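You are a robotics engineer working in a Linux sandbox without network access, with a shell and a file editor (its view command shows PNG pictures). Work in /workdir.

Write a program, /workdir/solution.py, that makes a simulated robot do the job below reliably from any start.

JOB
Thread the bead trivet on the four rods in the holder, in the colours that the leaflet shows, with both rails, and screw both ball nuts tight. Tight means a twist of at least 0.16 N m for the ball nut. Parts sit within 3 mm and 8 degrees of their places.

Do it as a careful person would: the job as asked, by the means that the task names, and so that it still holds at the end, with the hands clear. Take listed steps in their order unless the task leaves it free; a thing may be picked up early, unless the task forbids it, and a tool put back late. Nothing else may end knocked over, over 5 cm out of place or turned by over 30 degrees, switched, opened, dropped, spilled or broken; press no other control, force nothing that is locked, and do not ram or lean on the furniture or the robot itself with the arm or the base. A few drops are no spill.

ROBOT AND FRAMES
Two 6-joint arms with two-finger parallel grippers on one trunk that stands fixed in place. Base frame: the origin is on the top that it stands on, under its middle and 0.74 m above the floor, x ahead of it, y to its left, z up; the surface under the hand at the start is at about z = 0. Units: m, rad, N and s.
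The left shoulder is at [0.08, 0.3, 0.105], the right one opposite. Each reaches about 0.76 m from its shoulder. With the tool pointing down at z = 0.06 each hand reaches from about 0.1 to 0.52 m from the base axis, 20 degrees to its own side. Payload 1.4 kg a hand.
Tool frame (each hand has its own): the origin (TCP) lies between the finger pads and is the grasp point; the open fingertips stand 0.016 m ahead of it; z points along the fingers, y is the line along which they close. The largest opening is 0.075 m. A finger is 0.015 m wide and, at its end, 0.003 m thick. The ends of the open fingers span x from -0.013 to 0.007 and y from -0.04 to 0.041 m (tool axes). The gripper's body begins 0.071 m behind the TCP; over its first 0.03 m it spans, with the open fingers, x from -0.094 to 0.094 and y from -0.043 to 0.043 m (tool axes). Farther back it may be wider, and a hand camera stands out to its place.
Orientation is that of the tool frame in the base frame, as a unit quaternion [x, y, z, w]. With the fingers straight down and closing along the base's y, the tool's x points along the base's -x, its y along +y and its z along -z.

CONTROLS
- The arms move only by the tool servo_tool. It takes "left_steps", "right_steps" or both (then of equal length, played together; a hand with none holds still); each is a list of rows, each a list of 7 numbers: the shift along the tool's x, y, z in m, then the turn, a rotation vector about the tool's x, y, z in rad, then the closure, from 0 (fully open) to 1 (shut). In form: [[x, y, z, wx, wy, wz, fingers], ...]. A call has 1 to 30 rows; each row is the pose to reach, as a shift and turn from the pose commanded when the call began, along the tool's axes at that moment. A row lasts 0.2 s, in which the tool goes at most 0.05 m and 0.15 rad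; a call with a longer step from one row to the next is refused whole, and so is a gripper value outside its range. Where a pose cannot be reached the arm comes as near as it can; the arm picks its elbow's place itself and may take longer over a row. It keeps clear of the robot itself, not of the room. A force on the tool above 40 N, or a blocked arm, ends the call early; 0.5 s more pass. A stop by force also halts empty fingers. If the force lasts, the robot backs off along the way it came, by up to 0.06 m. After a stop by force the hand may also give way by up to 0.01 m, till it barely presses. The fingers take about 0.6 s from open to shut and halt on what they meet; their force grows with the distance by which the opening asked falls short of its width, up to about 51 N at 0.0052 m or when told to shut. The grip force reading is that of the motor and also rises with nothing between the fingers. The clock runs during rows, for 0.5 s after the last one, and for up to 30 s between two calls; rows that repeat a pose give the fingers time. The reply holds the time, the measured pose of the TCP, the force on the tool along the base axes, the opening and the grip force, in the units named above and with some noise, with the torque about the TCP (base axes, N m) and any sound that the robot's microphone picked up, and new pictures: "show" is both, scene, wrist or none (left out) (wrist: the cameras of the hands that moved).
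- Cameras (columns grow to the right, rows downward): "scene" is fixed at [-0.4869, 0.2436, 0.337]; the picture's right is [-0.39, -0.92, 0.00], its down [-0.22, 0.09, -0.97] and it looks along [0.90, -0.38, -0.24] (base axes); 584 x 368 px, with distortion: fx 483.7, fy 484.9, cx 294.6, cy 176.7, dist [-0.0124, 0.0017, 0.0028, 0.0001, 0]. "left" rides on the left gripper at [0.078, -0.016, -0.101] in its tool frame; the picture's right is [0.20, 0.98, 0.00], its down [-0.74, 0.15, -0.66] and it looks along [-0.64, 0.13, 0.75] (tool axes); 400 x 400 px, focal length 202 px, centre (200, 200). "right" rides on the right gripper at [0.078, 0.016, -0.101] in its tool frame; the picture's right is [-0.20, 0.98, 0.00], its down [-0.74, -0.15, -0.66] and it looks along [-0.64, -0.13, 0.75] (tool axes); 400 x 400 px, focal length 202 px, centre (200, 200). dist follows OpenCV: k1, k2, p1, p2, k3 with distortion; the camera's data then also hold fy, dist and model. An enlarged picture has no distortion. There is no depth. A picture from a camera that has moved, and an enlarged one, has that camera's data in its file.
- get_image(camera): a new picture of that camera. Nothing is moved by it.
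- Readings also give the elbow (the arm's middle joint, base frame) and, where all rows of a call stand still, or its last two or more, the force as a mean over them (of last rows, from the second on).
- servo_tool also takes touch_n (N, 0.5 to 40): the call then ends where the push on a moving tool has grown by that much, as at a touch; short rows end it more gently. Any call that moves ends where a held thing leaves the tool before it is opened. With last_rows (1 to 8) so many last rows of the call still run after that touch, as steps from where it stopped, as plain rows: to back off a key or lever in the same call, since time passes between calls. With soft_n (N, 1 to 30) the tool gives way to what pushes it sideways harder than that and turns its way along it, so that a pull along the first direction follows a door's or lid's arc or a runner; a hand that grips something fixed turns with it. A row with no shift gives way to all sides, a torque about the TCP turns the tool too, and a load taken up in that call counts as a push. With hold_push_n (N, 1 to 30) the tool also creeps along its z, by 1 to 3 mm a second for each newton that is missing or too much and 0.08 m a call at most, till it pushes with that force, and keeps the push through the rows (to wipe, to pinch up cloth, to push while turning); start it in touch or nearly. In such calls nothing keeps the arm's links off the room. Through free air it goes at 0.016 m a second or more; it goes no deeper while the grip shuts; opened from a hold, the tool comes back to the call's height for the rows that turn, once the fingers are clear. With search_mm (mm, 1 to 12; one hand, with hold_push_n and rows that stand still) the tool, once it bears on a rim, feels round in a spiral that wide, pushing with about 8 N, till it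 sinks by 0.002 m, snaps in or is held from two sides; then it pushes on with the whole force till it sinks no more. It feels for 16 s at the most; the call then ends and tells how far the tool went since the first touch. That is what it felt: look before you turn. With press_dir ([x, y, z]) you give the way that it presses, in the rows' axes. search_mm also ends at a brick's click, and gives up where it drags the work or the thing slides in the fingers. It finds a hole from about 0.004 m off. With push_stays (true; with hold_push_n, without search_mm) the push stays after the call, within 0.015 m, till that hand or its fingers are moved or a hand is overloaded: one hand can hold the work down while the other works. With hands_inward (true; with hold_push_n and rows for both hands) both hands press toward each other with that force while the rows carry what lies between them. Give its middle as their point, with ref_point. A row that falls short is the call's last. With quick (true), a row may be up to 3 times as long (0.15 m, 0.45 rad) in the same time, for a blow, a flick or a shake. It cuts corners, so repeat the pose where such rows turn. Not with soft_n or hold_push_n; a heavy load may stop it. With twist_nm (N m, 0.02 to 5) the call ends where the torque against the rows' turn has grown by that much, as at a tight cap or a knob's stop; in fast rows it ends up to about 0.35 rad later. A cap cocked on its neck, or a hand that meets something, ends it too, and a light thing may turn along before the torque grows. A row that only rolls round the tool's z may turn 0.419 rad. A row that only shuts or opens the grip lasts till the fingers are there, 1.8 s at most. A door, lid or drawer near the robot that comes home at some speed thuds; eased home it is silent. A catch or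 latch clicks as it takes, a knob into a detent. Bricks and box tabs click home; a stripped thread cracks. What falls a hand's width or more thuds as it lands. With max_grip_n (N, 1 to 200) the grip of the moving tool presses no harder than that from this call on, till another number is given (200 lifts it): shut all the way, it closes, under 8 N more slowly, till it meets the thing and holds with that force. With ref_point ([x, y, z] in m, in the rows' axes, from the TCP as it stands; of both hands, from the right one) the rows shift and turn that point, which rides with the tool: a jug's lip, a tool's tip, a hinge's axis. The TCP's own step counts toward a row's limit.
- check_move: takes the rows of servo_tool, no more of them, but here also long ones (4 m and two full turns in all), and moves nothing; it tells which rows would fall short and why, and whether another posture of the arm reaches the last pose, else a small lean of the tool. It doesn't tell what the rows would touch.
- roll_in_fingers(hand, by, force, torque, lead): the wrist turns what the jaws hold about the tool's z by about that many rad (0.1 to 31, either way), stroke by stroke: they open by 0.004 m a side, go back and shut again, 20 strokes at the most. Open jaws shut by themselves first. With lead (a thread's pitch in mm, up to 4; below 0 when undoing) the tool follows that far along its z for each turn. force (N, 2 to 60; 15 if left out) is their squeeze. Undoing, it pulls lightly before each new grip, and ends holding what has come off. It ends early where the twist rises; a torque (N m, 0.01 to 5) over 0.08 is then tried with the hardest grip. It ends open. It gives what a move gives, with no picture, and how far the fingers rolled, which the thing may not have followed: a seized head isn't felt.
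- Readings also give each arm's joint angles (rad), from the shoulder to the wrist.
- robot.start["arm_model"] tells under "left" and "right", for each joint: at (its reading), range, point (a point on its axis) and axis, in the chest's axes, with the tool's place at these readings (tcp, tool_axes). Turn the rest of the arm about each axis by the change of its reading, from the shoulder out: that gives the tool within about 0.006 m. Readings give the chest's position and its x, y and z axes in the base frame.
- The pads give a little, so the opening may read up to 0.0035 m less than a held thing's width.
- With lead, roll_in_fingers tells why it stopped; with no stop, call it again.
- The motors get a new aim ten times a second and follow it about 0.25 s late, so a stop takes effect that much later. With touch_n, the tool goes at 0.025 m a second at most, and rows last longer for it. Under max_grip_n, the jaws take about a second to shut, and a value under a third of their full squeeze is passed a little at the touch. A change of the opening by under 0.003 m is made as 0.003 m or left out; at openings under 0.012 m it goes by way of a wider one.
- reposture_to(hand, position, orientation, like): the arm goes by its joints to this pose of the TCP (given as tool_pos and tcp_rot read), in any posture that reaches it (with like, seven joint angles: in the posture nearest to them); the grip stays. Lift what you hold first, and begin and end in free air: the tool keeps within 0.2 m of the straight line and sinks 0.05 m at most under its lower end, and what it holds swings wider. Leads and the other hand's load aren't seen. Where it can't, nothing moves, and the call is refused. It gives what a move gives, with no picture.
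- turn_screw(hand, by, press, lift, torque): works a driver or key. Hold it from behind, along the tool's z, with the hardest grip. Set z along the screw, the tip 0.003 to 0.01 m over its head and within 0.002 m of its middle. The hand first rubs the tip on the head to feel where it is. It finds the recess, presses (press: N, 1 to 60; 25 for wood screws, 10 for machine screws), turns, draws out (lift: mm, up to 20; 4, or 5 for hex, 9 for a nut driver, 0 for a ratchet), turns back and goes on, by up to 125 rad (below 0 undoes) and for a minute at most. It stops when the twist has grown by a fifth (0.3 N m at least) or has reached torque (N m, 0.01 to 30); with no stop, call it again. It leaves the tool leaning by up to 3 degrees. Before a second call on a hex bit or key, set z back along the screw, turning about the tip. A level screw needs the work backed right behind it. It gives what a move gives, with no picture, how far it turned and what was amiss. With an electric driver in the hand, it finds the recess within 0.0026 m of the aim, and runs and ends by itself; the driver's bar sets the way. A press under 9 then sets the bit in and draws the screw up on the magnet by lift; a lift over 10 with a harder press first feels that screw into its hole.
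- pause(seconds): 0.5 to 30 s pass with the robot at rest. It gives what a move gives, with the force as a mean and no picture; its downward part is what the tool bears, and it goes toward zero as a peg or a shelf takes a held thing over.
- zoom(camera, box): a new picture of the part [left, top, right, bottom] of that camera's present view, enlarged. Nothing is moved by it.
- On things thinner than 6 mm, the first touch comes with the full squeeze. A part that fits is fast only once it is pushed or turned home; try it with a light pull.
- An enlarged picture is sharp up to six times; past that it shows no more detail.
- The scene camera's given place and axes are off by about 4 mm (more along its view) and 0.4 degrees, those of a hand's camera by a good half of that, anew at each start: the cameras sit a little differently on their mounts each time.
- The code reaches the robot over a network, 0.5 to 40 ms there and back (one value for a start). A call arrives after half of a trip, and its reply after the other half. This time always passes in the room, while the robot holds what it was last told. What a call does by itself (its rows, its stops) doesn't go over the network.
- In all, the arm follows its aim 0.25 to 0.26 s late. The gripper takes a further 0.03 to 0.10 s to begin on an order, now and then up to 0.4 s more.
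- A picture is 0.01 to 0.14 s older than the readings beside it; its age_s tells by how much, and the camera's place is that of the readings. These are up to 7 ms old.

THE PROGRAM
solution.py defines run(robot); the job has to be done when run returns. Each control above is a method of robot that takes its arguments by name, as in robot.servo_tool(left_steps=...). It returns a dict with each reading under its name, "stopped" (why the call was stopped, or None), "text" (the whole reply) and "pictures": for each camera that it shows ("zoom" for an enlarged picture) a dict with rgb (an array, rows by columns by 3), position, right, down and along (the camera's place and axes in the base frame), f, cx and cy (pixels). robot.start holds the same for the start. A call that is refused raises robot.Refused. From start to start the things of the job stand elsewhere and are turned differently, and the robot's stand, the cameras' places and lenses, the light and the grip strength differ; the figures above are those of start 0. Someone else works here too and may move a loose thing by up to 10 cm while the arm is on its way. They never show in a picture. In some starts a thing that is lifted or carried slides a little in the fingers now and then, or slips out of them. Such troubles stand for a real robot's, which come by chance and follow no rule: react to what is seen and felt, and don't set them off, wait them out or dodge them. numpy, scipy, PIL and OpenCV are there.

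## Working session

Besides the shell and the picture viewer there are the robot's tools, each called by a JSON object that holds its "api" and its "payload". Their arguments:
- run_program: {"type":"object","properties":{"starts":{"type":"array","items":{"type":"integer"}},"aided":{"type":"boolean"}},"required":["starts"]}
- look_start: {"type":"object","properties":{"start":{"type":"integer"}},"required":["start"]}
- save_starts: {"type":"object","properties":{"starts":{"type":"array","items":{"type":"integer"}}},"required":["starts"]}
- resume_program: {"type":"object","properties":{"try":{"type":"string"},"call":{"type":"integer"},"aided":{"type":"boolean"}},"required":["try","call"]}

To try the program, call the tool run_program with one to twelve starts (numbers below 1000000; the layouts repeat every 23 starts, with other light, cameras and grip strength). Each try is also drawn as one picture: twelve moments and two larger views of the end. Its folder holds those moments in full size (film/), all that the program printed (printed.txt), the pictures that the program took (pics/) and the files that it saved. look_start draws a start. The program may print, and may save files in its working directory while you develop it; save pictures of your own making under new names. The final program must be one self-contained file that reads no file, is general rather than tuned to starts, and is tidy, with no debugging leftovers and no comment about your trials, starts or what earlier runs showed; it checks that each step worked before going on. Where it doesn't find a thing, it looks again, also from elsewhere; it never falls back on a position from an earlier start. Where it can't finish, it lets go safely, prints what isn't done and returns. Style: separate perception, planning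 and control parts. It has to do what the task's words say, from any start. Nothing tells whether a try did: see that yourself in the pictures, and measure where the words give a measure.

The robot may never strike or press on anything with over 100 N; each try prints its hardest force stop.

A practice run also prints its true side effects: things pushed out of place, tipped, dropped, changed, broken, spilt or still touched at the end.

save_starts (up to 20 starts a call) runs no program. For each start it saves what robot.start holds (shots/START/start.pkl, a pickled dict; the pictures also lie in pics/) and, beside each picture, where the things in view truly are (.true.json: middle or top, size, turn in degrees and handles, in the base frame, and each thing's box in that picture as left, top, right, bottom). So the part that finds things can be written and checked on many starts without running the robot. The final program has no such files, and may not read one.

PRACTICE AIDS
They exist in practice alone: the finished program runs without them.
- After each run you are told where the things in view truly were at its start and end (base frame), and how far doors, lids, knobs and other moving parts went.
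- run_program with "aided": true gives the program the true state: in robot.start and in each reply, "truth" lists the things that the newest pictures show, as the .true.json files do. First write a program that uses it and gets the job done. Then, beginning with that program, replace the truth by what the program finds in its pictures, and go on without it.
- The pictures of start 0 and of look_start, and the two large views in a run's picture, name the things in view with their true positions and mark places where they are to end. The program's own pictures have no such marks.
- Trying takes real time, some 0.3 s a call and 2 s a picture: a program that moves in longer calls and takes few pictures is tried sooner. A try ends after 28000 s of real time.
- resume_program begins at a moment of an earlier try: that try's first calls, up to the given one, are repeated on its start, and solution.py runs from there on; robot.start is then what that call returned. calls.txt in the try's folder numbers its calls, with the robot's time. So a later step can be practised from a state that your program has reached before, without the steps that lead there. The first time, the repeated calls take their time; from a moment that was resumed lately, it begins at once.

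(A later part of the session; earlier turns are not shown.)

```bash
cd /workdir && cat src/28_edges.py src/29_looks.py src/42_grasps.py
```

```text
# ---------------------------------------------------------------- exact poses from edges
# An edge point is a row of seven numbers: its place, the edge's direction and how far it is trusted.

def line(start, end, count, trust=1.0):
    start, end = np.array(start, float), np.array(end, float)
    shares = (np.arange(count)[:, None] + 0.5) / count
    return np.c_[start + shares * (end - start), np.tile(unit(end - start), (count, 1)), np.full(count, trust)]


def loop(points, trust=1.0):
    return np.c_[points, unit(np.roll(points, -1, 0) - np.roll(points, 1, 0)), np.full(len(points), trust)]


def circle(middle, radius, count):
    return loop(middle + radius * np.c_[ring(count), np.zeros(count)])


def rim(size, height, spacing, eye=None, near=False):
    """The level edges of a box at one height: all four, or only those near or far from the eye."""
    edges = [np.zeros((0, 7))]
    for axis, sign in ((0, -1), (0, 1), (1, -1), (1, 1)):
        middle, run = np.array([0.0, 0.0, height]), np.eye(3)[1 - axis] * (size[1 - axis] / 2 - 0.002)
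        middle[axis] = sign * size[axis] / 2
        if eye is None or (sign * eye[axis] > size[axis] / 2) == near:
            edges.append(line(middle - run, middle + run, max(5, int(size[1 - axis] / spacing))))
    return np.vstack(edges)


def ball_edges(kind, eye, count=72):
    """The outline of a bead or nut: a ball, a little drawn out along its hole and flat at the ends."""
    middle, radius = middle_of(kind), width_of(kind) / 2
    stretch = np.array([1.0, 1.0, stretch_of(kind)])
    sight = (eye - middle) / stretch
    share = radius / np.linalg.norm(sight)
    first = unit(np.cross(sight, [1e-3, 0.0, 1.0]))
    spokes = ring(count) @ np.array([first, np.cross(unit(sight), first)])
    points = radius * (share * unit(sight) + np.sqrt(max(1 - share ** 2, 0.0)) * spokes)
    height = np.clip(points[:, 2], -middle[2] / stretch[2], (height_of(kind) - middle[2]) / stretch[2])
    across = unit(points[:, :2]) * np.sqrt(np.maximum(radius ** 2 - height ** 2, 0.0))[:, None]
    return loop(middle + np.c_[across, height] * stretch)


def rail_edges(eye):
    holes = [circle([x, 0, RAIL[2]], RAIL_HOLE, 12) for x in ROD_TIPS[:, 0]]
    return np.vstack([rim(RAIL, RAIL[2], 0.004), rim(RAIL, 0.0, 0.008, eye, near=True)] + holes)


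def part_edges(kind, eye):
    return rail_edges(eye) if kind == "rail" else ball_edges(kind, eye)


def leaflet_edges(_eye):
    c = leaflet_corners()
    return np.vstack([line(c[0], c[1], 30), line(c[0], c[2], 20), line(c[1], c[3], 20), line(c[2], c[3], 20)])


def holder_edges(stack, eye):
    """The edges of the holder, its rods and the parts on them that show from the eye's place."""
    edges = [rim(PLATE, PLATE[2], 0.006, eye), rim(PLATE, PLATE_FOOT, 0.006, eye, near=True),
             rim(RAIL, SOCKET[2], 0.006)]
    edges += [circle(SCREW * [sign, 1, 1], SCREW_RADIUS, 12) for sign in (-1, 1)]
    for tip in ROD_TIPS:
        away = unit((tip - eye) * [1, 1, 0])
        for side in np.outer([-1, 1], np.cross(UP, away)) * ROD_RADIUS:
            edges.append(line(tip + side - 0.003 * UP, tip + side - 0.033 * UP, 10))
            edges.append(line(tip + side - 0.033 * UP, tip * [1, 1, 0] + side + 0.03 * UP, 12, 0.7))
        top = circle(tip, TIP_RADIUS, 24)
        edges.append(top[(top[:, :3] - tip) @ away > 0.7 * TIP_RADIUS])
    for part in stack:
        own = eye - part.place
        loose = rim(RAIL, RAIL[2], 0.006) if part.kind == "rail" else ball_edges(part.kind, own, 16)
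        edges.append(np.c_[loose[:, :3] + part.place, loose[:, 3:6], np.full(len(loose), 0.15)])
    edges = np.vstack(edges)
    return edges[~hidden(stack, edges[:, :3], eye)]


def hidden(stack, points, eye):
    """Which points of the holder's frame lie behind or inside its rods, its socket or the stack."""
    sight, slack = eye - points, 0.0003
    covered = behind_box(points, sight, box_corners(SOCKET - 2 * slack))
    for tip in ROD_TIPS:
        share = np.clip(((tip - points) * sight)[:, :2].sum(1) / (sight[:, :2] ** 2).sum(1), 0, 1)
        nearest = points + share[:, None] * sight - tip
        covered |= (np.hypot(*nearest[:, :2].T) < ROD_RADIUS - slack) & (nearest[:, 2] < -slack)
    for part in stack:
        if part.kind == "rail":
            covered |= behind_box(points, sight, box_corners(RAIL - 2 * slack, slack) + part.place)
        else:
            covered |= behind_ball(points, sight, part.middle, width_of(part.kind) / 2 - slack)
    return covered


def behind_ball(points, sight, middle, radius):
    share = np.clip(((middle - points) * sight).sum(1) / (sight ** 2).sum(1), 0, 1)
    return np.linalg.norm(points + share[:, None] * sight - middle, axis=1) < radius


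def behind_box(points, sight, box):
    shares = (np.array([box.min(0), box.max(0)])[:, None] - points) / np.where(sight == 0, 1e-9, sight)
    return np.maximum(shares.min(0).max(1), 0) < np.minimum(shares.max(0).min(1), 1)


def edge_profiles(view, pose, edges, reach):
    """For each visible edge point: edge strength across it, its motion in pixels per twist, its trust."""
    placed = inverse(view.pose) @ pose
    points, tangents = edges[:, :3], edges[:, 3:6]
    pixels = view.pixels(carry(placed, points))
    along = unit(view.pixels(carry(placed, points + 1e-4 * tangents)) - pixels)
    normals = along[:, ::-1] * [1, -1]
    moved = view.pixels(carry(np.array([nudged(placed, 1e-5 * axis) for axis in np.eye(6)]), points))
    motion = np.einsum("kni,ni->nk", moved - pixels, normals) / 1e-5
    seen = view.shows(pixels) & (carry(placed, points)[:, 2] > 0.02)
    offsets = np.arange(-reach * 3, reach * 3 + 1) / 3
    probes = pixels[seen, None] + offsets[:, None] * normals[seen, None]
    colours = np.array([view.sample(view.lab, probes + k * along[seen, None]) for k in (-2, -1, 0, 1, 2)])
    across = np.linalg.norm(ndimage.gaussian_filter1d(colours.mean(0), 1.8, 1, 1, mode="nearest"), axis=2) * 3
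    lengthwise = np.linalg.norm(ndimage.gaussian_filter1d(colours[4] - colours[0], 1.8, 1), axis=2) / 4
    return np.maximum(across - lengthwise, 0) * view.shows(probes), motion[seen], edges[seen, 6]


@dataclass
class Fit:
    """A fitted pose, the share of its visible edges that were found, their number and its covariance."""
    pose: np.ndarray
    support: float
    count: int
    covariance: np.ndarray

    def doubt(self, point):
        """How far off a point of the body may be."""
        motion = np.hstack([np.cross(point, np.eye(3)), np.eye(3)])
        return np.sqrt(np.linalg.eigvalsh(motion @ self.covariance @ motion.T).max())


def fit_edges(views, edges, pose, spread):
    """Fits a body's pose to its edges in the views; spread is how far off it may be, as twists."""
    def profiles(reach):
        now = nudged(pose, scale @ state)
        parts = [edge_profiles(v, now, edges(carry(inverse(now), v.pose[:3, 3])), reach) for v in views]
        strength, motion, trust = (np.concatenate(column) for column in zip(*parts))
        return strength, motion @ scale, trust

    scale = spread if np.ndim(spread) == 2 else np.diag(spread)[:, np.nonzero(spread)[0]]
    random, state = np.random.default_rng(0), np.zeros(scale.shape[1])
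    for width in (1.2, 0.4):
        strength, motion, trust = profiles(40)
        if len(motion) < 12:
            return Fit(pose, 0.0, 0, scale @ scale.T)
        votes = np.sqrt(np.minimum(strength, 12.0))
        middle, cloud = np.zeros_like(state), width * np.eye(len(state))
        for blur in (9.0, 6.0, 4.0, 3.0, 2.0, 1.0):
            tries = middle + random.standard_normal((1500, len(state))) @ cloud
            tries[0] = middle
            cells = np.clip(np.round(tries @ motion.T * 3).astype(int) + 120, 0, 240)
            score = ndimage.gaussian_filter1d(votes, blur, 1)[np.arange(len(motion)), cells].mean(1)
            best = tries[np.argsort(0.01 * ((state + tries) ** 2).sum(1) - score)[:40]]
            middle, cloud = best[:5].mean(0), np.linalg.cholesky(np.cov(best.T) + 1e-6 * np.eye(len(state))).T
        state = state + middle
    for reach in (9, 6, 5):
        strength, motion, trust = profiles(4)
        offsets, height = crest(strength, 12, reach)
        offsets, step = offsets / 3, np.zeros_like(state)
        sharp = trust * np.minimum(height / 3.0, 1.0) * (np.abs(offsets) < (reach - 1) / 3)
        for _ in range(4):
            weights = sharp / (1 + ((offsets - motion @ step) / 0.6) ** 2) / 0.6 ** 2
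            normal = motion.T @ (motion * weights[:, None]) + np.eye(len(state))
            step = np.linalg.solve(normal, motion.T @ (weights * offsets) - state)
        state = state + step
    found = (height > 1.0) & (np.abs(offsets - motion @ step) < 0.9)
    return Fit(nudged(pose, scale @ state), trust @ found / max(trust.sum(), 1.0), len(motion),
               scale @ np.linalg.inv(normal) @ scale.T)


# ---------------------------------------------------------------- parts and holder from close by

CELL = 0.01


def outline(kind, pose, view):
    """Points round a part as the view shows it."""
    if kind == "rail":
        return carry(pose, box_corners(RAIL + 0.001, -0.0005))
    return carry(pose, ball_edges(kind, carry(inverse(pose), view.pose[:3, 3]), 24)[:, :3])


def fit_part(views, kind, pose, shift, turn=(0.0, 0.0, 0.0)):
    """The pose of a part that lies within about that shift and, for a rail, that turn of a guess."""
    spread = np.r_[np.multiply(turn, kind == "rail"), np.broadcast_to(shift, 3)]
    return fit_edges(views, partial(part_edges, kind), pose, spread)


def measure_part(view, kind, pose, shift, turn=0.02):
    """A part's pose near a guess, sought more widely if need be; None if the view does not show it."""
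    fit = fit_part([view], kind, pose, shift, np.multiply(turn, [1.0, 1.5, 1.0]))
    if fit.support < 0.7:
        wider = fit_part([view], kind, pose, 2 * shift, np.multiply(turn, [3.0, 6.0, 3.0]))
        fit = wider if wider.support > fit.support + 0.1 else fit
    note("  part sup %.2f n %d" % (fit.support, fit.count), "moved", gap_between(pose, fit.pose) * 1e3)
    return fit.pose if fit.support > 0.45 else None


def refind_rail(view, pose):
    """The rail that the view shows best, first sought where it was; None if it shows none."""
    guesses = [pose] + [found for _, found in RAIL_PATTERN.search(view, 2, 0.4)]
    fits = [fit_part([view], "rail", guess, 0.005, (0.01, 0.01, 0.06)) for guess in guesses]
    near = [fit for fit in fits if fit.support > 0.6 and np.linalg.norm(gap_between(fit.pose, pose)[:3]) < 0.035]
    best = max(near or fits, key=lambda fit: fit.support)
    fits = [best] + [fit_part([view], "rail", best.pose @ frame(None, [shift, 0, 0]), 0.003, (0.01, 0.01, 0.02))
                     for shift in (-PITCH, PITCH)]
    best = max(fits, key=lambda fit: fit.support)
    note("  rail fits", [(round(f.support, 2), f.count) for f in fits])
    return max(turned("rail", best.pose), key=lambda p: p[:3, 0] @ pose[:3, 0]) if best.support > 0.6 else None


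def lies_loose(ball, scene):
    """Whether an outline is that of a ball on the table, and not of one in the leaflet or on the rods."""
    place, eye = carry(inverse(scene.holder), [ball.place, ball.view.pose[:3, 3]])
    stacked = behind_box(place[None], (eye - place)[None], box_corners([SOCKET[0], 0.03, scene.tops().max()]))[0]
    return abs(ball.excess) < 0.15 and not stacked and ball.view.shows(ball.view.pixels(ball.ray))


def fit_holder(views, scene, doubt):
    """The holder's pose in the views; doubt is how far the rods' tips may be from where they were last seen."""
    spread = np.diag(np.r_[np.full(3, 1.5 * doubt + 0.002), np.full(3, doubt)])
    spread[3:, :3] = np.cross(ROD_TIPS.mean(0), spread[:3, :3].T).T
    return fit_edges(views, partial(holder_edges, scene.stack()), scene.holder, spread)


def colour_share(view, scene):
    """What share of the last threaded bead's place shows its colour; None if the place is out of sight."""
    *others, bead = scene.stack()
    eye = carry(inverse(scene.holder), view.pose[:3, 3])
    normals = DIRECTIONS[::10]
    normals = normals[(normals @ unit(eye - bead.middle) > 0.5) & (np.abs(normals[:, 2]) < 0.8)]
    points = bead.middle + BEAD_RADIUS * normals
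    pixels = view.project(carry(scene.holder, points[~hidden(others, points, eye)]))
    pixels = pixels[view.shows(pixels)]
    if len(pixels) < 15:
        return None
    return np.mean([name_colour(rgb, dimness=2.0) == bead.kind for rgb in view.sample(view.rgb, pixels)])


def shows_threaded(view, scene):
    """Whether the view shows the last threaded part on its rods; None if it does not tell."""
    last = scene.stack()[-1]
    if last.kind in COLOURS:
        share = colour_share(view, scene)
        note("  share", share)
        return None if share is None else share > 0.15
    rise = 0.006 if last.kind == "nut" else 0.0
    fit = fit_part([view], last.kind, scene.holder @ shifted(last.pose, rise * UP), 0.003, (0.01, 0.02, 0.01))
    note("  seen %.2f %d" % (fit.support, fit.count), gap_between(scene.holder @ last.pose, fit.pose) * 1e3)
    return None if fit.count < 25 else fit.support > 0.3


def bare_table(views):
    """The cells of the table round which the views show nothing but table."""
    axes = np.arange(0.0, 0.7, CELL), np.arange(-0.7, 0.7, CELL)
    cells = np.stack(np.meshgrid(*axes, [0.0], indexing="ij"), -1)[:, :, 0]
    green, total = np.zeros((2,) + cells.shape[:2])
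    for view in views:
        pixels = view.project(cells)
        weight = view.shows(pixels) / np.linalg.norm(cells - view.pose[:3, 3], axis=-1) ** 4
        green, total = green + weight * view.sample(view.surfaces, pixels)[..., TABLE], total + weight
    return cells[ndimage.distance_transform_edt(green > 0.6 * total) > 3][:, :2]


# ---------------------------------------------------------------- grips, and where they work

STANDOFF, HOVER = 0.045, 0.016
YAWS = np.radians(np.arange(0, 360, 10))
FIRST_TURN, TURNING_OPENING = np.radians(60), 0.04


@dataclass(eq=False)
class Grip:
    """A way of holding a part: its pose in the tool's frame when it is taken and when it is put."""
    approach: np.ndarray
    hold: np.ndarray
    cost: float = 0.0
    direct: bool = False
    room: float = 0.022

    def opening(self, kind):
        return width_of(kind) + self.room


def pinched(kind, tilt, lean=0, skew=0, offset=0.0, depth=0.009):
    """The pose of a part in the frame of a tool that holds it at these angles, in degrees."""
    axes = hand_axes(*np.radians([skew, tilt, lean]))
    pinch = [-0.002, 0, 0.0135 if kind == "rail" else depth]
    return inverse(frame(axes, middle_of(kind) + [offset, 0, 0.001 * (kind == "rail")] - axes @ pinch))


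@lru_cache
def grips(kind):
    """Square grips, fit for threading, and awkward ones that get a part out of a corner."""
    def cost(tilt, lean=0, skew=0, offset=0.0):
        return (abs(tilt - 20) / 20) ** 2 + abs(lean) / 6 + abs(skew) / 12 + abs(offset) / 0.03

    found = [Grip(pinched(kind, tilt), pinched(kind, tilt), cost(tilt), True)
             for tilt in (-30, -15, 0, 10, 15, 20, 25, 30, 35, 40)]
    if kind == "rail":
        ways = itertools.product((0, 20, 35), (-14, 0, 14), (-22, 0, 22), (-0.04, 0.0, 0.04))
        return found + [Grip(pinched(kind, *way), pinched(kind, way[0], offset=way[3]), cost(*way))
                        for way in ways if any(way[1:])]
    for way in itertools.product((-25, -10, 5, 20, 35), (-16, -9, 0, 9, 16)):
        found.append(Grip(*[pinched(kind, *way, depth=0.011)] * 2, cost(*way) + 1, room=0.01))
    return found


@lru_cache
def righting_grips(kind):
    """Grips on a ball that lies with its top toward x, after which it is put down nearly on its foot."""
    tilts = [(-35, 40), (-32, 42), (-30, 40)]
    return ([Grip(pinched(kind, back), pinched(kind, ahead), k) for k, (back, ahead) in enumerate(tilts)]
            + [Grip(pinched(kind, ahead, skew=180), pinched(kind, back), k) for k, (back, ahead) in enumerate(tilts)])


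def resting_grips(load):
    """The grip on a held part and, for a ball, others by which it would be put down less upright."""
    holds = [load.pose] + [pinched(load.kind, tilt) for tilt in range(-30, 41, 10) if load.kind != "rail"]
    return [Grip(hold, hold, 15 * angle_between(hold[:3, 2], load.pose[:3, 2]), room=0.03) for hold in holds]


def release_opening(kind):
    return width_of(kind) + 0.007


def sinking(kind):
    """How far below the highest tip of its rods a part's underside is taken before it is let go."""
    return {"rail": 0.018, "nut": 0.004}.get(kind, 0.015)


def turned(kind, poses):
    """The poses in which a part is as good as in the given ones."""
    turns = frame(about(2, np.array([0, np.pi]) if kind == "rail" else YAWS))
    return (np.reshape(poses, (-1, 1, 4, 4)) @ turns).reshape(-1, 4, 4)


def stances(part):
    """The level poses by which a loose part's grips are reckoned."""
    if part.upright or part.kind == "rail":
        return turned(part.kind, part.pose)
    yaws = np.radians([-7, 0, 7] if part.kind == "nut" else [-7, 0, 7, 173, 180, 187])
    return frame(about(2, heading(part.pose[:3, 2]) + yaws), part.middle - middle_of(part.kind))


def withdrawn(tool, distance):
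    return tool @ frame(None, np.multiply.outer(distance, -UP))


def spun(pose, pivot, angles):
    """A pose turned about the z axis of another."""
    return pivot @ frame(about(2, angles)) @ inverse(pivot) @ pose


def mouth_of(rods):
    """Where, in the holder's frame, a part's underside first meets its rods."""
    return ROD_TIPS[rods].mean(0) * [1, 1, 0] + ROD_TIPS[rods].max(0) * UP


@dataclass(eq=False)
class Option:
    """A grip on a part in some pose, the pose of the tool for it, and how much it is disliked."""
    grip: Grip
    part: np.ndarray
    tool: np.ndarray
    cost: float


def rate(space, poses, choices, holds, path, room, least, enough):
    """Options for every grip at every pose whose path is in reach and clear."""
    if not len(poses) or not choices:
        return []
    tools = (poses[None] @ inverse(np.array(holds))[:, None]).reshape(-1, 4, 4)
    q = space.calibration.joints(path(tools[:, None]))
    slack = space.calibration.chain.slack(q).min(1)
    usable = np.nonzero(slack > 0.05)[0]
    if not len(usable):
        return []
    gaps = room(q[usable]).reshape(len(usable), -1).min(1)
    strain = 0.6 * (q[usable, 0, 4] - np.pi / 2) ** 2 + 0.3 * q[usable, 0, 5] ** 2 + 0.05 / slack[usable]
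    costs = strain + 4 * np.clip((enough - gaps) / (enough - least), 0, 1) ** 2
    return [Option(choices[k // len(poses)], poses[k % len(poses)], tools[k], cost + choices[k // len(poses)].cost)
            for k, cost, gap in zip(usable, costs, gaps) if gap > least]


def table_options(space, kind, poses, choices, held=False):
    """Ways to take a part from the table in these poses, or to set a held one down there."""
    options = []
    for opening in {grip.opening(kind) for grip in choices}:
        alike = [grip for grip in choices if grip.opening(kind) == opening]
        options += rate(space, poses, alike, [grip.hold if held else grip.approach for grip in alike],
                        lambda tools: withdrawn(tools, np.array([0, 0.5, 1]) * STANDOFF),
                        partial(space.clearance, opening=opening, fingertips=0.02), 0.005, 0.016)
    return options


def rod_options(space, holder, kind, rods, choices):
    """Ways to bring a part over its rods and down onto them; a view along the row is disliked."""
    mouth = holder @ frame(None, mouth_of(rods))

    def path(tools):
        down = shifted(tools, np.multiply.outer([0, HOVER + 0.008, -sinking(kind)], UP))
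        if kind == "nut":
            down = np.hstack([down, spun(down[:, 2:], mouth, -FIRST_TURN * np.arange(1, 5) / 4)])
        return np.hstack([down, withdrawn(down[:, -1:], np.array([0.015, 0.03]))])

    options = rate(space, turned(kind, mouth), choices, [grip.hold for grip in choices],
                   path, partial(space.clearance, opening=release_opening(kind)), 0.002 * (kind != "nut"), 0.007)
    for option in options:
        option.cost += 0.8 * (option.tool[:3, 1] @ holder[:3, 1]) ** 4
    return options


def cheapest_by(key, options):
    return {key(option): option for option in sorted(options, key=lambda option: -option.cost)}
```

```bash
cd /workdir && cat src/44_plans.py src/50_arm.py
```

```text
# ---------------------------------------------------------------- which arm takes which part where

@dataclass
class Move:
    """One carry of a part: onto its rods if it is direct, else to a better place on the table."""
    arm: object
    part: Part
    take: Option
    direct: bool
    cost: float


@dataclass
class Stroke:
    """The clockwise arc through which an arm can turn a nut: the grip, and the first and last heading."""
    arm: object
    hold: np.ndarray
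    first: float
    last: float
    cost: float

    @property
    def middle(self):
        return (self.first + self.last) / 2

    def tool(self, nut, yaw):
        return nut @ frame(about(2, yaw)) @ inverse(self.hold)

    def arc(self, nut, start, end, step):
        """Poses of the tool round a nut from one heading to another."""
        return self.tool(nut, np.linspace(start, end, int(abs(end - start) / step) + 3)[1:])

    def reached(self, nut, tool):
        """The heading at which a tool stands."""
        return self.middle + wrap(heading((inverse(nut) @ tool @ self.hold)[:3, 0]) - self.middle)


def assembly_steps(colours):
    """Every part with its rods, in the order in which they go on."""
    beads, rail = [(colour, [k % 4]) for k, colour in enumerate(colours)], [("rail", [0, 1, 2, 3])]
    return beads[:8] + rail + beads[8:] + rail + [("nut", [0]), ("nut", [3])]


def ways_onto(spaces, scene, kind, rods):
    """For each arm and grip, the best way of bringing such a part onto the rods."""
    direct = [grip for grip in grips(kind) if grip.direct]
    return {arm: cheapest_by(lambda o: o.grip, rod_options(space([]), scene.holder, kind, rods, direct))
            for arm, space in spaces.items()}


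def direct_moves(spaces, parts, onto):
    return [Move(arm, part, take, True, take.cost + onto[arm][take.grip].cost)
            for arm, space in spaces.items() for part in parts if part.upright
            for take in table_options(space([part]), part.kind, stances(part), list(onto[arm]))]


def free_spots(scene, kind, without=None):
    """Poses on the bare table in which such a part would lie well clear of everything else."""
    cells = scene.bare[(np.round(scene.bare / CELL) % 3 == 0).all(1)]
    yaws = np.radians(np.arange(0, 180, 20)) if kind == "rail" else np.zeros(1)
    poses = level_frame(cells[:, :1], cells[:, 1:], yaws).reshape(-1, 4, 4)
    half = np.array([RAIL[0] / 2 if kind == "rail" else 0.0, 0, 0])
    spine = carry(poses, np.linspace(-half, half, 7))[..., :2]
    others = [moved(p.pose, part_spheres(p.kind))[:, :2] for p in scene.loose if p is not without]
    on_bare = cKDTree(scene.bare).query(spine)[0].max(1) < CELL
    return poses[on_bare & (cKDTree(np.vstack(others + [[[9.0, 9.0]]])).query(spine)[0].min(1) > 0.055)]


def handy_spots(spaces, scene, kind, onto, without=None):
    """Free spots from which such a part can be brought onto its rods, each with the cost of that."""
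    spots, handy = free_spots(scene, kind, without), {}
    poses = turned(kind, spots)
    for arm, space in spaces.items():
        choices = sorted(onto[arm], key=lambda grip: onto[arm][grip].cost)[:3]
        for option in table_options(space([without]), kind, poses, choices):
            key, cost = spot_key(kind, option.part), option.cost + onto[arm][option.grip].cost
            if key not in handy or cost < handy[key][0]:
                handy[key] = cost, option.part
    return dict(sorted(handy.items(), key=lambda item: item[1][0])[:150 if kind == "rail" else 40])


def spot_key(kind, pose):
    along = pose[:2, 0] * (kind == "rail")
    return tuple(np.round(np.r_[pose[:2, 3], np.abs(along), np.prod(along)], 3))


def put_options(space, kind, handy, choices):
    """Ways to set a held part down on handy spots, with the cost of going on from there."""
    options = table_options(space, kind, turned(kind, [pose for _, pose in handy.values()]), choices, held=True)
    for option in options:
        option.cost += handy[spot_key(kind, option.part)][0] - option.grip.cost
    return options


def relay_moves(spaces, scene, parts, onto):
    """Moves to places on the table from which a part can then be brought onto its rods."""
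    moves = []
    for part in parts:
        handy = handy_spots(spaces, scene, part.kind, onto, part)
        for arm, space in spaces.items():
            choices = grips(part.kind) if part.upright else righting_grips(part.kind)
            takes = cheapest_by(lambda o: o.grip, table_options(space([part]), part.kind, stances(part), choices))
            choices = sorted(takes, key=lambda grip: takes[grip].cost)[:8]
            moves += [Move(arm, part, takes[put.grip], False, takes[put.grip].cost + put.cost)
                      for put in put_options(space([part]), part.kind, handy, choices)]
    return moves


def nut_strokes(spaces, nut):
    """For each arm and some tilts of its hand, the widest arc through which it can turn a seated nut."""
    yaws, strokes = np.radians(np.arange(360, -360, -5)), []
    for (arm, space), tilt in itertools.product(spaces.items(), (15, 20, 25, 30, 35, 40)):
        hold, room = pinched("nut", tilt), space([])
        tools = shifted(nut, 0.005 * UP) @ frame(about(2, yaws)) @ inverse(hold)
        q = room.calibration.joints(np.stack([tools, withdrawn(tools, 0.008)], 1))
        usable = room.calibration.chain.slack(q).min(1) > 0.07
        usable[usable] = room.clearance(q[usable, 0], TURNING_OPENING) > 0.001
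        runs, count = ndimage.label(usable)
        if count:
            arc = yaws[runs == 1 + np.bincount(runs)[1:].argmax()]
            spare = max(len(arc) - 27, 0) // 2
            first, last = arc[spare], arc[-1 - spare]
            if first - last > 0.6:
                strokes.append(Stroke(arm, hold, first, last, 8 / (first - last) + abs(tilt - 20) / 30))
    return strokes


# ======================================================================================
# Control
# ======================================================================================

class Setback(Exception):
    """A step did not work out."""


class Missing(Setback):
    """A part is not where it was thought to be."""


class Twisted(Setback):
    """A turn of the hand has met the torque that was to end it."""


@dataclass(eq=False)
class Load(Part):
    """A held part, in the tool's frame, and how often this hold may yet be tried on the rods."""
    chances: int = 0


SHOULDER = np.eye(6)[1]


class Arm:
    """Moves one arm by its joints, making up for their friction, and takes its pictures."""

    FRICTION = np.array([[0.005, 0.019, 0.012, 0.012, 0.010, 0.009], [0.005, 0.019, 0.019, 0.012, 0.010, 0.009]])

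    def __init__(self, robot, side):
        self.robot, self.side = robot, side
        self.chain = Chain(robot.start["arm_model"][side], np.array(robot.start["chest position"]))
        self.read(robot.start)
        picture = robot.start["pictures"][side]
        self.calibration = Calibration(self.chain, inverse(self.chain.forward(self.joints)) @ camera_pose(picture))
        self.focal, self.centre = picture["f"], np.array([picture["cx"], picture["cy"]])
        self.size = np.array(picture["rgb"].shape[1::-1])
        self.friction, self.settling = self.FRICTION.copy(), self.FRICTION[0] * 1.2
        self.closure, self.command, self.load = 0.0, self.joints, None
        self.rest()

    @property
    def tool(self):
        return self.calibration.tool(self.joints)

    @property
    def holds(self):
        """Whether the fingers are as far apart as their load is wide."""
        return self.load is not None and abs(self.opening - width_of(self.load.kind) + 0.001) < 0.004

    def call(self, control, **arguments):
        try:
            return getattr(self.robot, control)(**arguments)
        except self.robot.Refused as refusal:
            raise Setback(f"the {self.side} arm refused a call: {refusal}") from refusal

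    def read(self, reply):
        value = {name[len(self.side) + 1:]: v for name, v in reply.items() if name.startswith(self.side + "_")}
        self.joints = self.chain.fuse(np.array(value["joint angles"])[Chain.JOINTS],
                                      frame(Rotation.from_quat(value["tcp_rot"]).as_matrix(), value["tool_pos"]))
        self.opening, self.squeeze = value["width"], value["grip_force"]
        self.force, self.torque = np.array(value["force"]), np.array(value["wrist_torque"])

    def within_limits(self, q):
        return np.clip(q, self.chain.limits[:, 0] + 0.01, self.chain.limits[:, 1] - 0.01)

    def step_to(self, command):
        """Commands a posture close by, which the joints then take with the least tremor."""
        command = self.within_limits(command)
        pose = self.chain.forward(command)
        self.read(self.call("reposture_to", hand=self.side, position=pose[:3, 3].tolist(),
                            orientation=Rotation.from_matrix(pose[:3, :3]).as_quat().tolist(),
                            like=np.insert(command, 2, 0.0).tolist()))
        self.command = command

    def rest(self):
        """Makes the present posture the commanded one, so that no joint creeps on."""
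        self.step_to(self.joints)

    def play(self, commands, **options):
        """Sends joint commands as rows of 0.2 s each."""
        rows, last = [], self.command
        for command in self.within_limits(commands):
            step = gap_between(self.chain.forward(last), self.chain.forward(command))
            count = int(max(np.linalg.norm(step[:3]) / 0.044, np.linalg.norm(step[3:]) / 0.135)) + 1
            rows += list(np.linspace(last, command, count + 1)[1:])
            last = command
        for first in range(0, len(rows), 30):
            part = np.array(rows[first:first + 30])
            steps = inverse(self.chain.forward(self.command)) @ self.chain.forward(part)
            steps = np.c_[steps[:, :3, 3], rotvec(steps[:, :3, :3]), np.full(len(part), self.closure)]
            reply = self.call("servo_tool", **{self.side + "_steps": steps.tolist()}, **options)
            self.command = part[-1]
            self.read(reply)
            if reply["stopped"]:
                self.rest()
                kind = Twisted if "torque grew" in reply["stopped"] else Setback
                raise kind(f"the {self.side} arm was stopped: {reply['stopped']}")

    def lead(self, change, least):
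        """How far a command has to run ahead of each joint to move it that way."""
        return np.where(change > least, self.friction[0], np.where(change < -least, -self.friction[1], 0.0))

    def learn(self, change, rate=0.5):
        """Takes the friction of joints that have just slid from how far they trail their command."""
        for way, sign in enumerate((1, -1)):
            trail = np.clip(sign * (self.command - self.joints), -0.003, 2.2 * self.FRICTION[way])
            self.friction[way] += (sign * change > 0.012) * rate * (trail - self.friction[way])

    def follow(self, postures, pace=0.035):
        """Goes straight from posture to posture, at most `pace` metres a row, easing into each."""
        commands, last = [], self.joints
        for goal in postures:
            step, change = gap_between(self.chain.forward(last), self.chain.forward(goal)), goal - last
            length = max(np.linalg.norm(step[:3]), 0.3 * np.linalg.norm(step[3:]),
                         0.25 * np.abs(change * JOINT_WEIGHTS).max())
            count = int(length / pace) + 1
            shares = np.arange(1, count + 1) / count
            if length > 0.06:
                shares = np.r_[0.3 / count, shares[:-1], 1 - 0.3 / count, 1.0]
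            commands += list(last + shares[:, None] * change + self.lead(change, 0.004))
            last = goal
        self.play(commands + commands[-1:] * 2)
        self.learn(change, 0.3)

    def glide(self, goal, pace=0.012):
        """Moves the tool along a straight line."""
        start, gap = self.tool, gap_between(self.tool, goal)
        count = int(max(np.linalg.norm(gap[:3]), 0.15 * np.linalg.norm(gap[3:])) / pace) + 1
        shares = np.arange(1, count + 1)[:, None] / count
        self.sweep(frame(rot(shares * gap[3:]) @ start[:3, :3], start[:3, 3] + shares * gap[:3]), 0.003 / count)

    def sweep(self, poses, least=0.004, **options):
        """Takes the tool through these poses, one a row; joints that move less than `least` get no lead."""
        postures = self.calibration.joints(poses)
        postures = postures[self.chain.slack(postures) > -0.05]
        if not len(postures):
            raise Setback(f"the {self.side} arm cannot reach that far")
        commands = postures + self.lead(np.diff(np.vstack([self.joints, postures]), axis=0), least)
        self.play(list(commands) + [commands[-1]] * 2, **options)

    def come_to(self, goal, rate=0.6):
        """Comes down to a posture from the same side of every joint, so that play and friction repeat."""
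        back = goal - [0.012, 0.016, 0.016, 0.02, 0.016, 0.016] - self.friction[1]
        if np.abs(goal - self.joints).max() > 0.06:
            self.play([back] * 2)
        else:
            self.step_to(back)
        self.step_to(goal + self.settling)
        self.play([self.command, self.command, goal])
        self.settling = np.clip(self.settling + rate * (goal - self.joints), -0.02, 0.05)

    def posture_for(self, tools):
        """The posture for a pose of the tool, or for the first of several that is in reach."""
        postures = self.calibration.joints(np.reshape(tools, (-1, 4, 4)))
        postures = postures[self.chain.slack(postures) > 0.02]
        if not len(postures):
            raise Setback(f"the {self.side} arm cannot reach that pose")
        return postures[0]

    def swung(self, q, point, height):
        """The posture in which the shoulder alone has brought a point of the tool to a height."""
        for _ in range(2):
            rise = height - carry(self.calibration.tool(q), point)[2]
            q = q + SHOULDER * rise / self.chain.jacobian(q, point)[2, 1]
        return q

    def miss(self, goal, point):
        """By how much a point of the tool would miss its place in the goal if the shoulder swung it there."""
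        there = self.swung(self.joints, point, carry(goal, point)[2])
        return gap_between(self.calibration.tool(there), goal, point)

    def aim(self, goal, point, gap, accept, tries=6):
        """Hovers so that a swing of the shoulder would bring the tool to the goal."""
        hover = self.swung(self.posture_for(goal), point, carry(goal, point)[2] + gap)
        for attempt in range(tries):
            self.come_to(hover, max(0.7 / (1 + attempt), 0.3))
            if accept(self.miss(goal, point)):
                break

    def dip(self, point, height, pace=0.003):
        """Lowers or lifts a point of the tool with the shoulder alone: the other joints stay stuck."""
        start = self.joints
        change = self.swung(start, point, height) - start
        count = int(abs(height - carry(self.tool, point)[2]) / pace) + 1
        commands = start + np.arange(1, count + 1)[:, None] / count * change + self.lead(change, 0.001)
        self.play(list(commands) + [commands[-1]] * 2)

    def sink(self, point, height, tolerance):
        """Dips until the point is down, or something bears it."""
        if carry(self.tool, point)[2] > height + tolerance:
            self.dip(point, height)
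        for _ in range(2):
            if carry(self.tool, point)[2] < height + tolerance or self.force[2] > 3.0:
                break
            more = self.swung(self.joints, point, height) - self.joints
            self.play(self.command + np.array([0.3, 0.6, 0.9, 0.9, 0.9])[:, None] * more)

    def open_to(self, opening, at_once=True):
        self.closure = float(np.clip(1 - opening / FULL_OPENING, 0, 1))
        for _ in range(3 * at_once):
            self.play([self.joints] * 2)
            if self.opening > opening - 0.003:
                break

    def shut(self, force):
        self.closure = 1.0
        for _ in range(4):
            self.play([self.joints] * 4, max_grip_n=force)
            if self.squeeze > 0.7 * force or self.opening < 0.005:
                break

    def look(self):
        return View(self.call("get_image", camera=self.side)["pictures"][self.side], self.calibration, self.opening)

    def zoom(self, middle, half):
        """An enlarged picture round a pixel of the plain one."""
        half = int(np.clip(half, self.size.min() / 12, self.size.min() / 2))
        middle = np.clip(middle, half, self.size - half).round().astype(int)
        reply = self.call("zoom", camera=self.side, box=np.r_[middle - half, middle + half].tolist())
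        return View(reply["pictures"]["zoom"], self.calibration, self.opening)

    def zoom_on(self, points, margin):
        """An enlarged picture that shows these points of the base frame, with a margin round them."""
        local = carry(inverse(self.calibration.camera(self.joints)), np.reshape(points, (-1, 3)))
        depth = np.maximum(local[:, 2:], 0.02)
        pixels, margins = local[:, :2] / depth * self.focal + self.centre, margin / depth * self.focal
        low, high = np.clip([(pixels - margins).min(0), (pixels + margins).max(0)], 0, self.size)
        return self.zoom((low + high) / 2, (high - low).max() / 2)

    def close_up(self, kind, pose):
        points = carry(pose, box_corners(RAIL) if kind == "rail" else [middle_of(kind)])
        return self.zoom_on(points, 0.008 if kind == "rail" else 0.027)
```

```bash
cd /workdir && cat src/60_cell.py src/64_job.py
```

```text
# ---------------------------------------------------------------- getting about and looking round

SURVEY = np.array([(0.17, 10, -25, 0.16, 3), (0.17, 25, 25, 0.16, 3), (0.17, 40, 75, 0.16, 3),
                   (0.2, 65, 65, 0.25, 25), (0.2, 25, 25, 0.25, 25), (0.2, -15, -15, 0.25, 25)])
PARKED = (0.17, 0, 0, 0.19, 15)
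STOCK = {"rail": 2, "nut": 2, **dict.fromkeys(COLOURS, 4)}


def lookout(arm, radius, bearing, facing, height, tilt):
    """A posture by the tool's place from the arm's foot; bearing and facing are degrees toward the middle."""
    bearing, facing = np.radians([bearing, facing]) * -np.sign(arm.chain.foot[1])
    place = arm.chain.foot + [radius * np.cos(bearing), radius * np.sin(bearing), height]
    return arm.chain.solve(frame(hand_axes(facing, np.radians(tilt)), place))


class Workcell:
    """Both arms and what is known of the things round them.

    Its unrest grows with each setback, and makes it look from other places and choose other ways."""

    def __init__(self, robot):
        self.arms = [Arm(robot, side) for side in ("left", "right")]
        self.scene, self.sighted = None, {}
        self.unrest, self.random = 0, np.random.default_rng(0)

    def choose(self, options, what):
        if not options:
            raise Setback(f"no way was found to {what}")
        return min(options, key=lambda option: option.cost + 1.5 * self.unrest * self.random.random())

    def other(self, arm):
        return self.arms[1 - self.arms.index(arm)]

    def space(self, arm, without=()):
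        other = self.other(arm)
        return Space(self.scene, arm.calibration, other.calibration, lookout(other, *PARKED), without)

    @property
    def spaces(self):
        return {arm: partial(self.space, arm) for arm in self.arms}

    def park(self, arm):
        if np.abs(arm.joints - lookout(arm, *PARKED)).max() > 0.1:
            self.route(arm, lookout(arm, *PARKED))

    def travel(self, arm, goal):
        self.park(self.other(arm))
        self.route(arm, goal)

    def route(self, arm, goal):
        opening = max(arm.opening, FULL_OPENING * (1 - arm.closure))
        load = arm.load and moved(arm.load.pose, part_spheres(arm.load.kind))
        way = find_route(self.space(arm), arm.joints, goal, opening, load)
        if way is None:
            raise Setback(f"no clear way was found for the {arm.side} arm")
        arm.follow(way)

    def lookouts(self):
        return SURVEY + min(self.unrest, 2) * self.random.uniform([0, -5, -10, 0, -2], [0, 3, 10, 0.02, 2], SURVEY.shape)

    def survey(self):
        """Calibrates the arms and finds everything on the table; returns the colours that the leaflet shows."""
        views = []
        for arm in self.arms:
            arm.follow([lookout(arm, *PARKED)])
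        for arm in self.arms:
            plain = []
            for spot in self.lookouts():
                arm.follow([lookout(arm, *spot)])
                plain.append(arm.look())
                if spot[-1] > 15:
                    views += [arm.zoom([x, 110], 100) for x in (100, 300)]
            arm.follow([lookout(arm, *PARKED)])
            arm.calibration.mount = find_mount(plain)
            views += plain
        balls = [ball for view in views for ball in find_balls(view)]
        misfit = calibrate([arm.calibration for arm in self.arms], balls)
        note("misfit", misfit)
        if misfit > 0.008:
            raise Setback("the beads do not show well enough to calibrate the arms")
        for view in views:
            view.pose = view.calibration.camera(view.joints)
        holders, leaflets = find_standing(HOLDER_PATTERN, views), find_standing(LEAFLET_PATTERN, views)
        if not holders or not leaflets:
            raise Setback("the holder or the leaflet does not show")
        self.scene = Scene(holders[0][1], leaflets[0][1], [])
        readings = [read_drawing(view, self.scene.leaflet) for view in views]
        self.take_stock(views, balls)
        return bead_colours(readings) or self.study_leaflet(readings)

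    def study_leaflet(self, readings):
        for arm, spot in itertools.product(self.arms, self.lookouts()[3:]):
            self.travel(arm, lookout(arm, *spot))
            view = arm.zoom_on(carry(self.scene.leaflet, on_sheet(*DRAWING)), 0.08)
            readings.append(read_drawing(view, self.scene.leaflet))
            if bead_colours(readings):
                return bead_colours(readings)
        raise Setback("the leaflet cannot be read")

    def search(self):
        """Looks the whole table over again."""
        views = []
        for arm, spot in itertools.product(self.arms, self.lookouts()):
            with suppress(Setback):
                self.travel(arm, lookout(arm, *spot))
                views.append(arm.look())
                if spot[-1] > 15:
                    views += [arm.zoom([x, 110], 100) for x in (100, 300)]
        self.take_stock(views, [ball for view in views for ball in find_balls(view)])

    def take_stock(self, views, balls):
        scene = self.scene
        scene.bare = bare_table(views)
        for view in views:
            view.hide(carry(scene.leaflet, leaflet_corners()))
        groups = group([ball for ball in balls if lies_loose(ball, scene)], 0.03)
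        groups.sort(key=lambda sightings: -sum(ball.support / ball.distance ** 2 for ball in sightings))
        found = [Part(g[0].kind, frame(None, g[0].place - middle_of(g[0].kind))) for g in groups]
        for view in views:
            view.hide(carry(scene.holder, box_corners([SOCKET[0], SOCKET[1], scene.tops().max()])))
        found += [Part("rail", pose) for _, pose in find_standing(RAIL_PATTERN, views)]
        scene.loose = [part for kind in STOCK for part in [p for p in found if p.kind == kind][:self.unused(kind)]]
        note("stock", [(p.kind, *(p.place[:2] * 1e3).round().astype(int).tolist()) for p in scene.loose])

    def unused(self, kind):
        return STOCK[kind] - sum(threaded == kind for threaded, _ in self.scene.threaded)

    def locate(self, arm, part):
        """Finds a part again from close by, and every ball round it."""
        scene, view = self.scene, arm.look()
        view.hide(carry(scene.leaflet, leaflet_corners()))
        seen = []
        for ball in find_balls(view):
            if ball.distance < 0.35 and lies_loose(ball, scene):
                same = [p for p in scene.loose if p.kind == ball.kind and p not in seen
                        and np.linalg.norm(p.middle - ball.place) < 0.025]
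                if not same:
                    note("new", ball.kind, ball.place)
                    same = [Part(ball.kind, frame())]
                    scene.loose += same
                seen.append(min(same, key=lambda p: np.linalg.norm(p.middle - ball.place)))
                seen[-1].pose = shifted(seen[-1].pose, ball.place - seen[-1].middle)
        pose = refind_rail(view, part.pose) if part.kind == "rail" else part.pose if part in seen else None
        if pose is None:
            scene.loose.remove(part)
            raise Missing(f"the {part.kind} part is not where it was")
        part.pose = pose

    def measure(self, arm, part, shift):
        """Refines the pose of a part, given in the base frame, from a close-up; returns that view."""
        view = arm.close_up(part.kind, part.pose)
        pose = measure_part(view, part.kind, part.pose, shift)
        if pose is None:
            raise Setback(f"the {part.kind} part does not show where it should be")
        part.pose = pose
        return view

    def measure_load(self, arm, hanging=True):
        """Finds how the held part lies in the fingers; a ball that may have rolled there is unfit for the rods."""
        load = arm.load
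        if not arm.holds:
            raise Setback(f"the {arm.side} hand has lost its part")
        view = arm.close_up(load.kind, arm.tool @ load.pose)
        tool = view.pose @ inverse(arm.calibration.mount)
        pose = measure_part(view, load.kind, tool @ load.pose, 0.003, 0.03)
        if pose is None:
            raise Setback(f"the {load.kind} part does not show between the fingers")
        leniency = 1 + 0.15 * self.unrest
        if hanging and load.kind in COLOURS:
            axis = hole_axis(view, load.kind, pose)
            note("  axis %.1f" % np.degrees(angle_between(axis, pose[:3, 2])), axis @ pose[:3, :3] * 57.3)
            if angle_between(axis, pose[:3, 2]) > 0.15 * leniency:
                pose, load.chances = tipped(load.kind, pose, axis), -1
        if hanging and load.kind == "nut" and np.linalg.norm(pose[:3, 3] - carry(tool, load.place)) > 0.003 * leniency:
            load.chances = -1
        load.pose = inverse(tool) @ pose
        return view

    def recall_holder(self, arm):
        """Goes by the holder's pose as this arm last saw it, since each arm errs in its own way."""
        self.scene.holder = self.sighted.get(arm.side, self.scene.holder)

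    def sight_holder(self, arm, doubt, hanging=True):
        """Measures the held part and the holder against each other."""
        views = [self.measure_load(arm, hanging)] if arm.load else []
        views.append(arm.zoom_on(carry(self.scene.holder, np.vstack([box_corners(PLATE), ROD_TIPS])), 0.01))
        for view in views if arm.load else []:
            view.hide(outline(arm.load.kind, arm.tool @ arm.load.pose, view))
        fit = fit_holder(views, self.scene, doubt)
        if fit.support < 0.6:
            fit = fit_holder(views, self.scene, 2.5 * doubt)
        note("  holder sup %.2f n %d doubt %.2f" % (fit.support, fit.count, fit.doubt(ROD_TIPS.mean(0)) * 1e3), "moved", gap_between(self.scene.holder, fit.pose, ROD_TIPS.mean(0)) * 1e3)
        if fit.support < 0.6:
            raise Setback("the holder does not show where it should be")
        self.scene.holder = self.sighted[arm.side] = fit.pose
        return views[-1]


# ======================================================================================
# The job
# ======================================================================================

class Job:
    """Takes the assembly on step by step, and tries a step again after a setback."""

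    PATIENCE = 14

    def __init__(self, robot):
        self.cell = Workcell(robot)
        self.steps, self.tight, self.stale, self.tried = None, 0, False, []

    @property
    def threaded(self):
        return self.cell.scene.threaded if self.steps else []

    @property
    def progress(self):
        return bool(self.steps) + len(self.threaded) + self.tight

    def work(self):
        """Returns None when the job is done, else the last setback."""
        best, idle, trouble = 0, 0, None
        while self.tight < 2:
            if idle > self.PATIENCE:
                return trouble or Setback("the parts could not be brought within reach")
            try:
                self.advance()
            except (Setback, ValueError) as setback:
                note("!!", setback)
                trouble = setback
                self.recover(setback)
            idle += 1
            if self.progress > best:
                best, idle, self.cell.unrest, self.tried = self.progress, 0, 0, []
                checkpoint(self)
        return None

    def advance(self):
        holding = [arm for arm in self.cell.arms if arm.load]
        if self.steps is None:
            self.steps = assembly_steps(self.cell.survey())
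        elif holding:
            self.deliver(holding[0], *self.steps[len(self.threaded)])
        elif sum(kind == "nut" for kind, _ in self.threaded) > self.tight:
            screw_down(self.cell)
            self.tight += 1
        else:
            self.fetch(*self.steps[len(self.threaded)])

    def fetch(self, kind, rods):
        cell = self.cell
        if self.stale or not any(part.kind == kind for part in cell.scene.loose):
            cell.search()
        self.stale = True
        parts = [part for part in cell.scene.loose if part.kind == kind]
        onto = ways_onto(cell.spaces, cell.scene, kind, rods)
        moves = direct_moves(cell.spaces, parts, onto)
        if not moves or cell.unrest > 3:
            moves += relay_moves(cell.spaces, cell.scene, parts, onto)
        for move, (side, place) in itertools.product(moves, self.tried):
            move.cost += 2 * (side == move.arm.side and np.linalg.norm(place - move.part.place) < 0.015)
        move = cell.choose(moves, f"take a {kind} part")
        self.tried.append((move.arm.side, move.part.place))
        self.stale = False
        note("==", kind, rods, move.arm.side, move.part.place, move.direct, "%.1f" % move.cost)
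        pick(cell, move)

    def deliver(self, arm, kind, rods):
        cell, load = self.cell, arm.load
        cell.recall_holder(arm)
        options = []
        if load.chances > 0:
            options = rod_options(cell.space(arm), cell.scene.holder, kind, rods, [Grip(load.pose, load.pose)])
        if options:
            load.chances -= 1
            thread(cell, arm, rods, inverse(cell.scene.holder) @ cell.choose(options, "thread it").part)
        else:
            self.put_by(arm, rods)

    def put_by(self, arm, rods):
        """Sets the held part down where it can be taken afresh."""
        cell, kind, choices = self.cell, arm.load.kind, resting_grips(arm.load)
        handy = handy_spots(cell.spaces, cell.scene, kind, ways_onto(cell.spaces, cell.scene, kind, rods))
        options = (put_options(cell.space(arm), kind, handy, choices)
                   or table_options(cell.space(arm), kind, turned(kind, free_spots(cell.scene, kind)), choices[:3], True))
        put = cell.choose(options, f"set the {kind} part down")
        note("== put by", arm.side, put.part[:3, 3] * 1e3, "%.1f" % put.cost)
        set_down(cell, arm, put)

    def recover(self, setback):
        cell = self.cell
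        cell.unrest += 1
        for arm in cell.arms if self.steps else []:
            with suppress(Setback):
                back_off(cell, arm)
            if arm.load and not arm.holds:
                cell.scene.dropped.add(arm.load.kind)
                arm.load, self.stale = None, True
        if self.steps and isinstance(setback, Missing):
            kind = self.steps[len(self.threaded)][0]
            self.stale |= sum(part.kind == kind for part in cell.scene.loose) < cell.unused(kind)

    def leave(self):
        """Sets down what is held and takes both hands away."""
        for arm in self.cell.arms if self.steps else []:
            for _ in range(3):
                try:
                    if arm.load:
                        self.put_by(arm, self.steps[len(self.threaded)][1])
                    self.cell.park(arm)
                    break
                except Setback as setback:
                    self.recover(setback)

    def undone(self):
        if self.steps is None:
            return "everything"
        left = [f"{kind} on rod {', '.join(str(rod + 1) for rod in rods)}"
                for kind, rods in self.steps[len(self.threaded):]]
        return "; ".join(left + [f"tightening {2 - self.tight} of the nuts"])


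def run(robot):
    job = Job(robot)
    trouble = job.work()
    job.leave()
    print(f"Not done: {job.undone()} ({trouble})." if trouble else "The trivet is threaded and both nuts are tight.")
```

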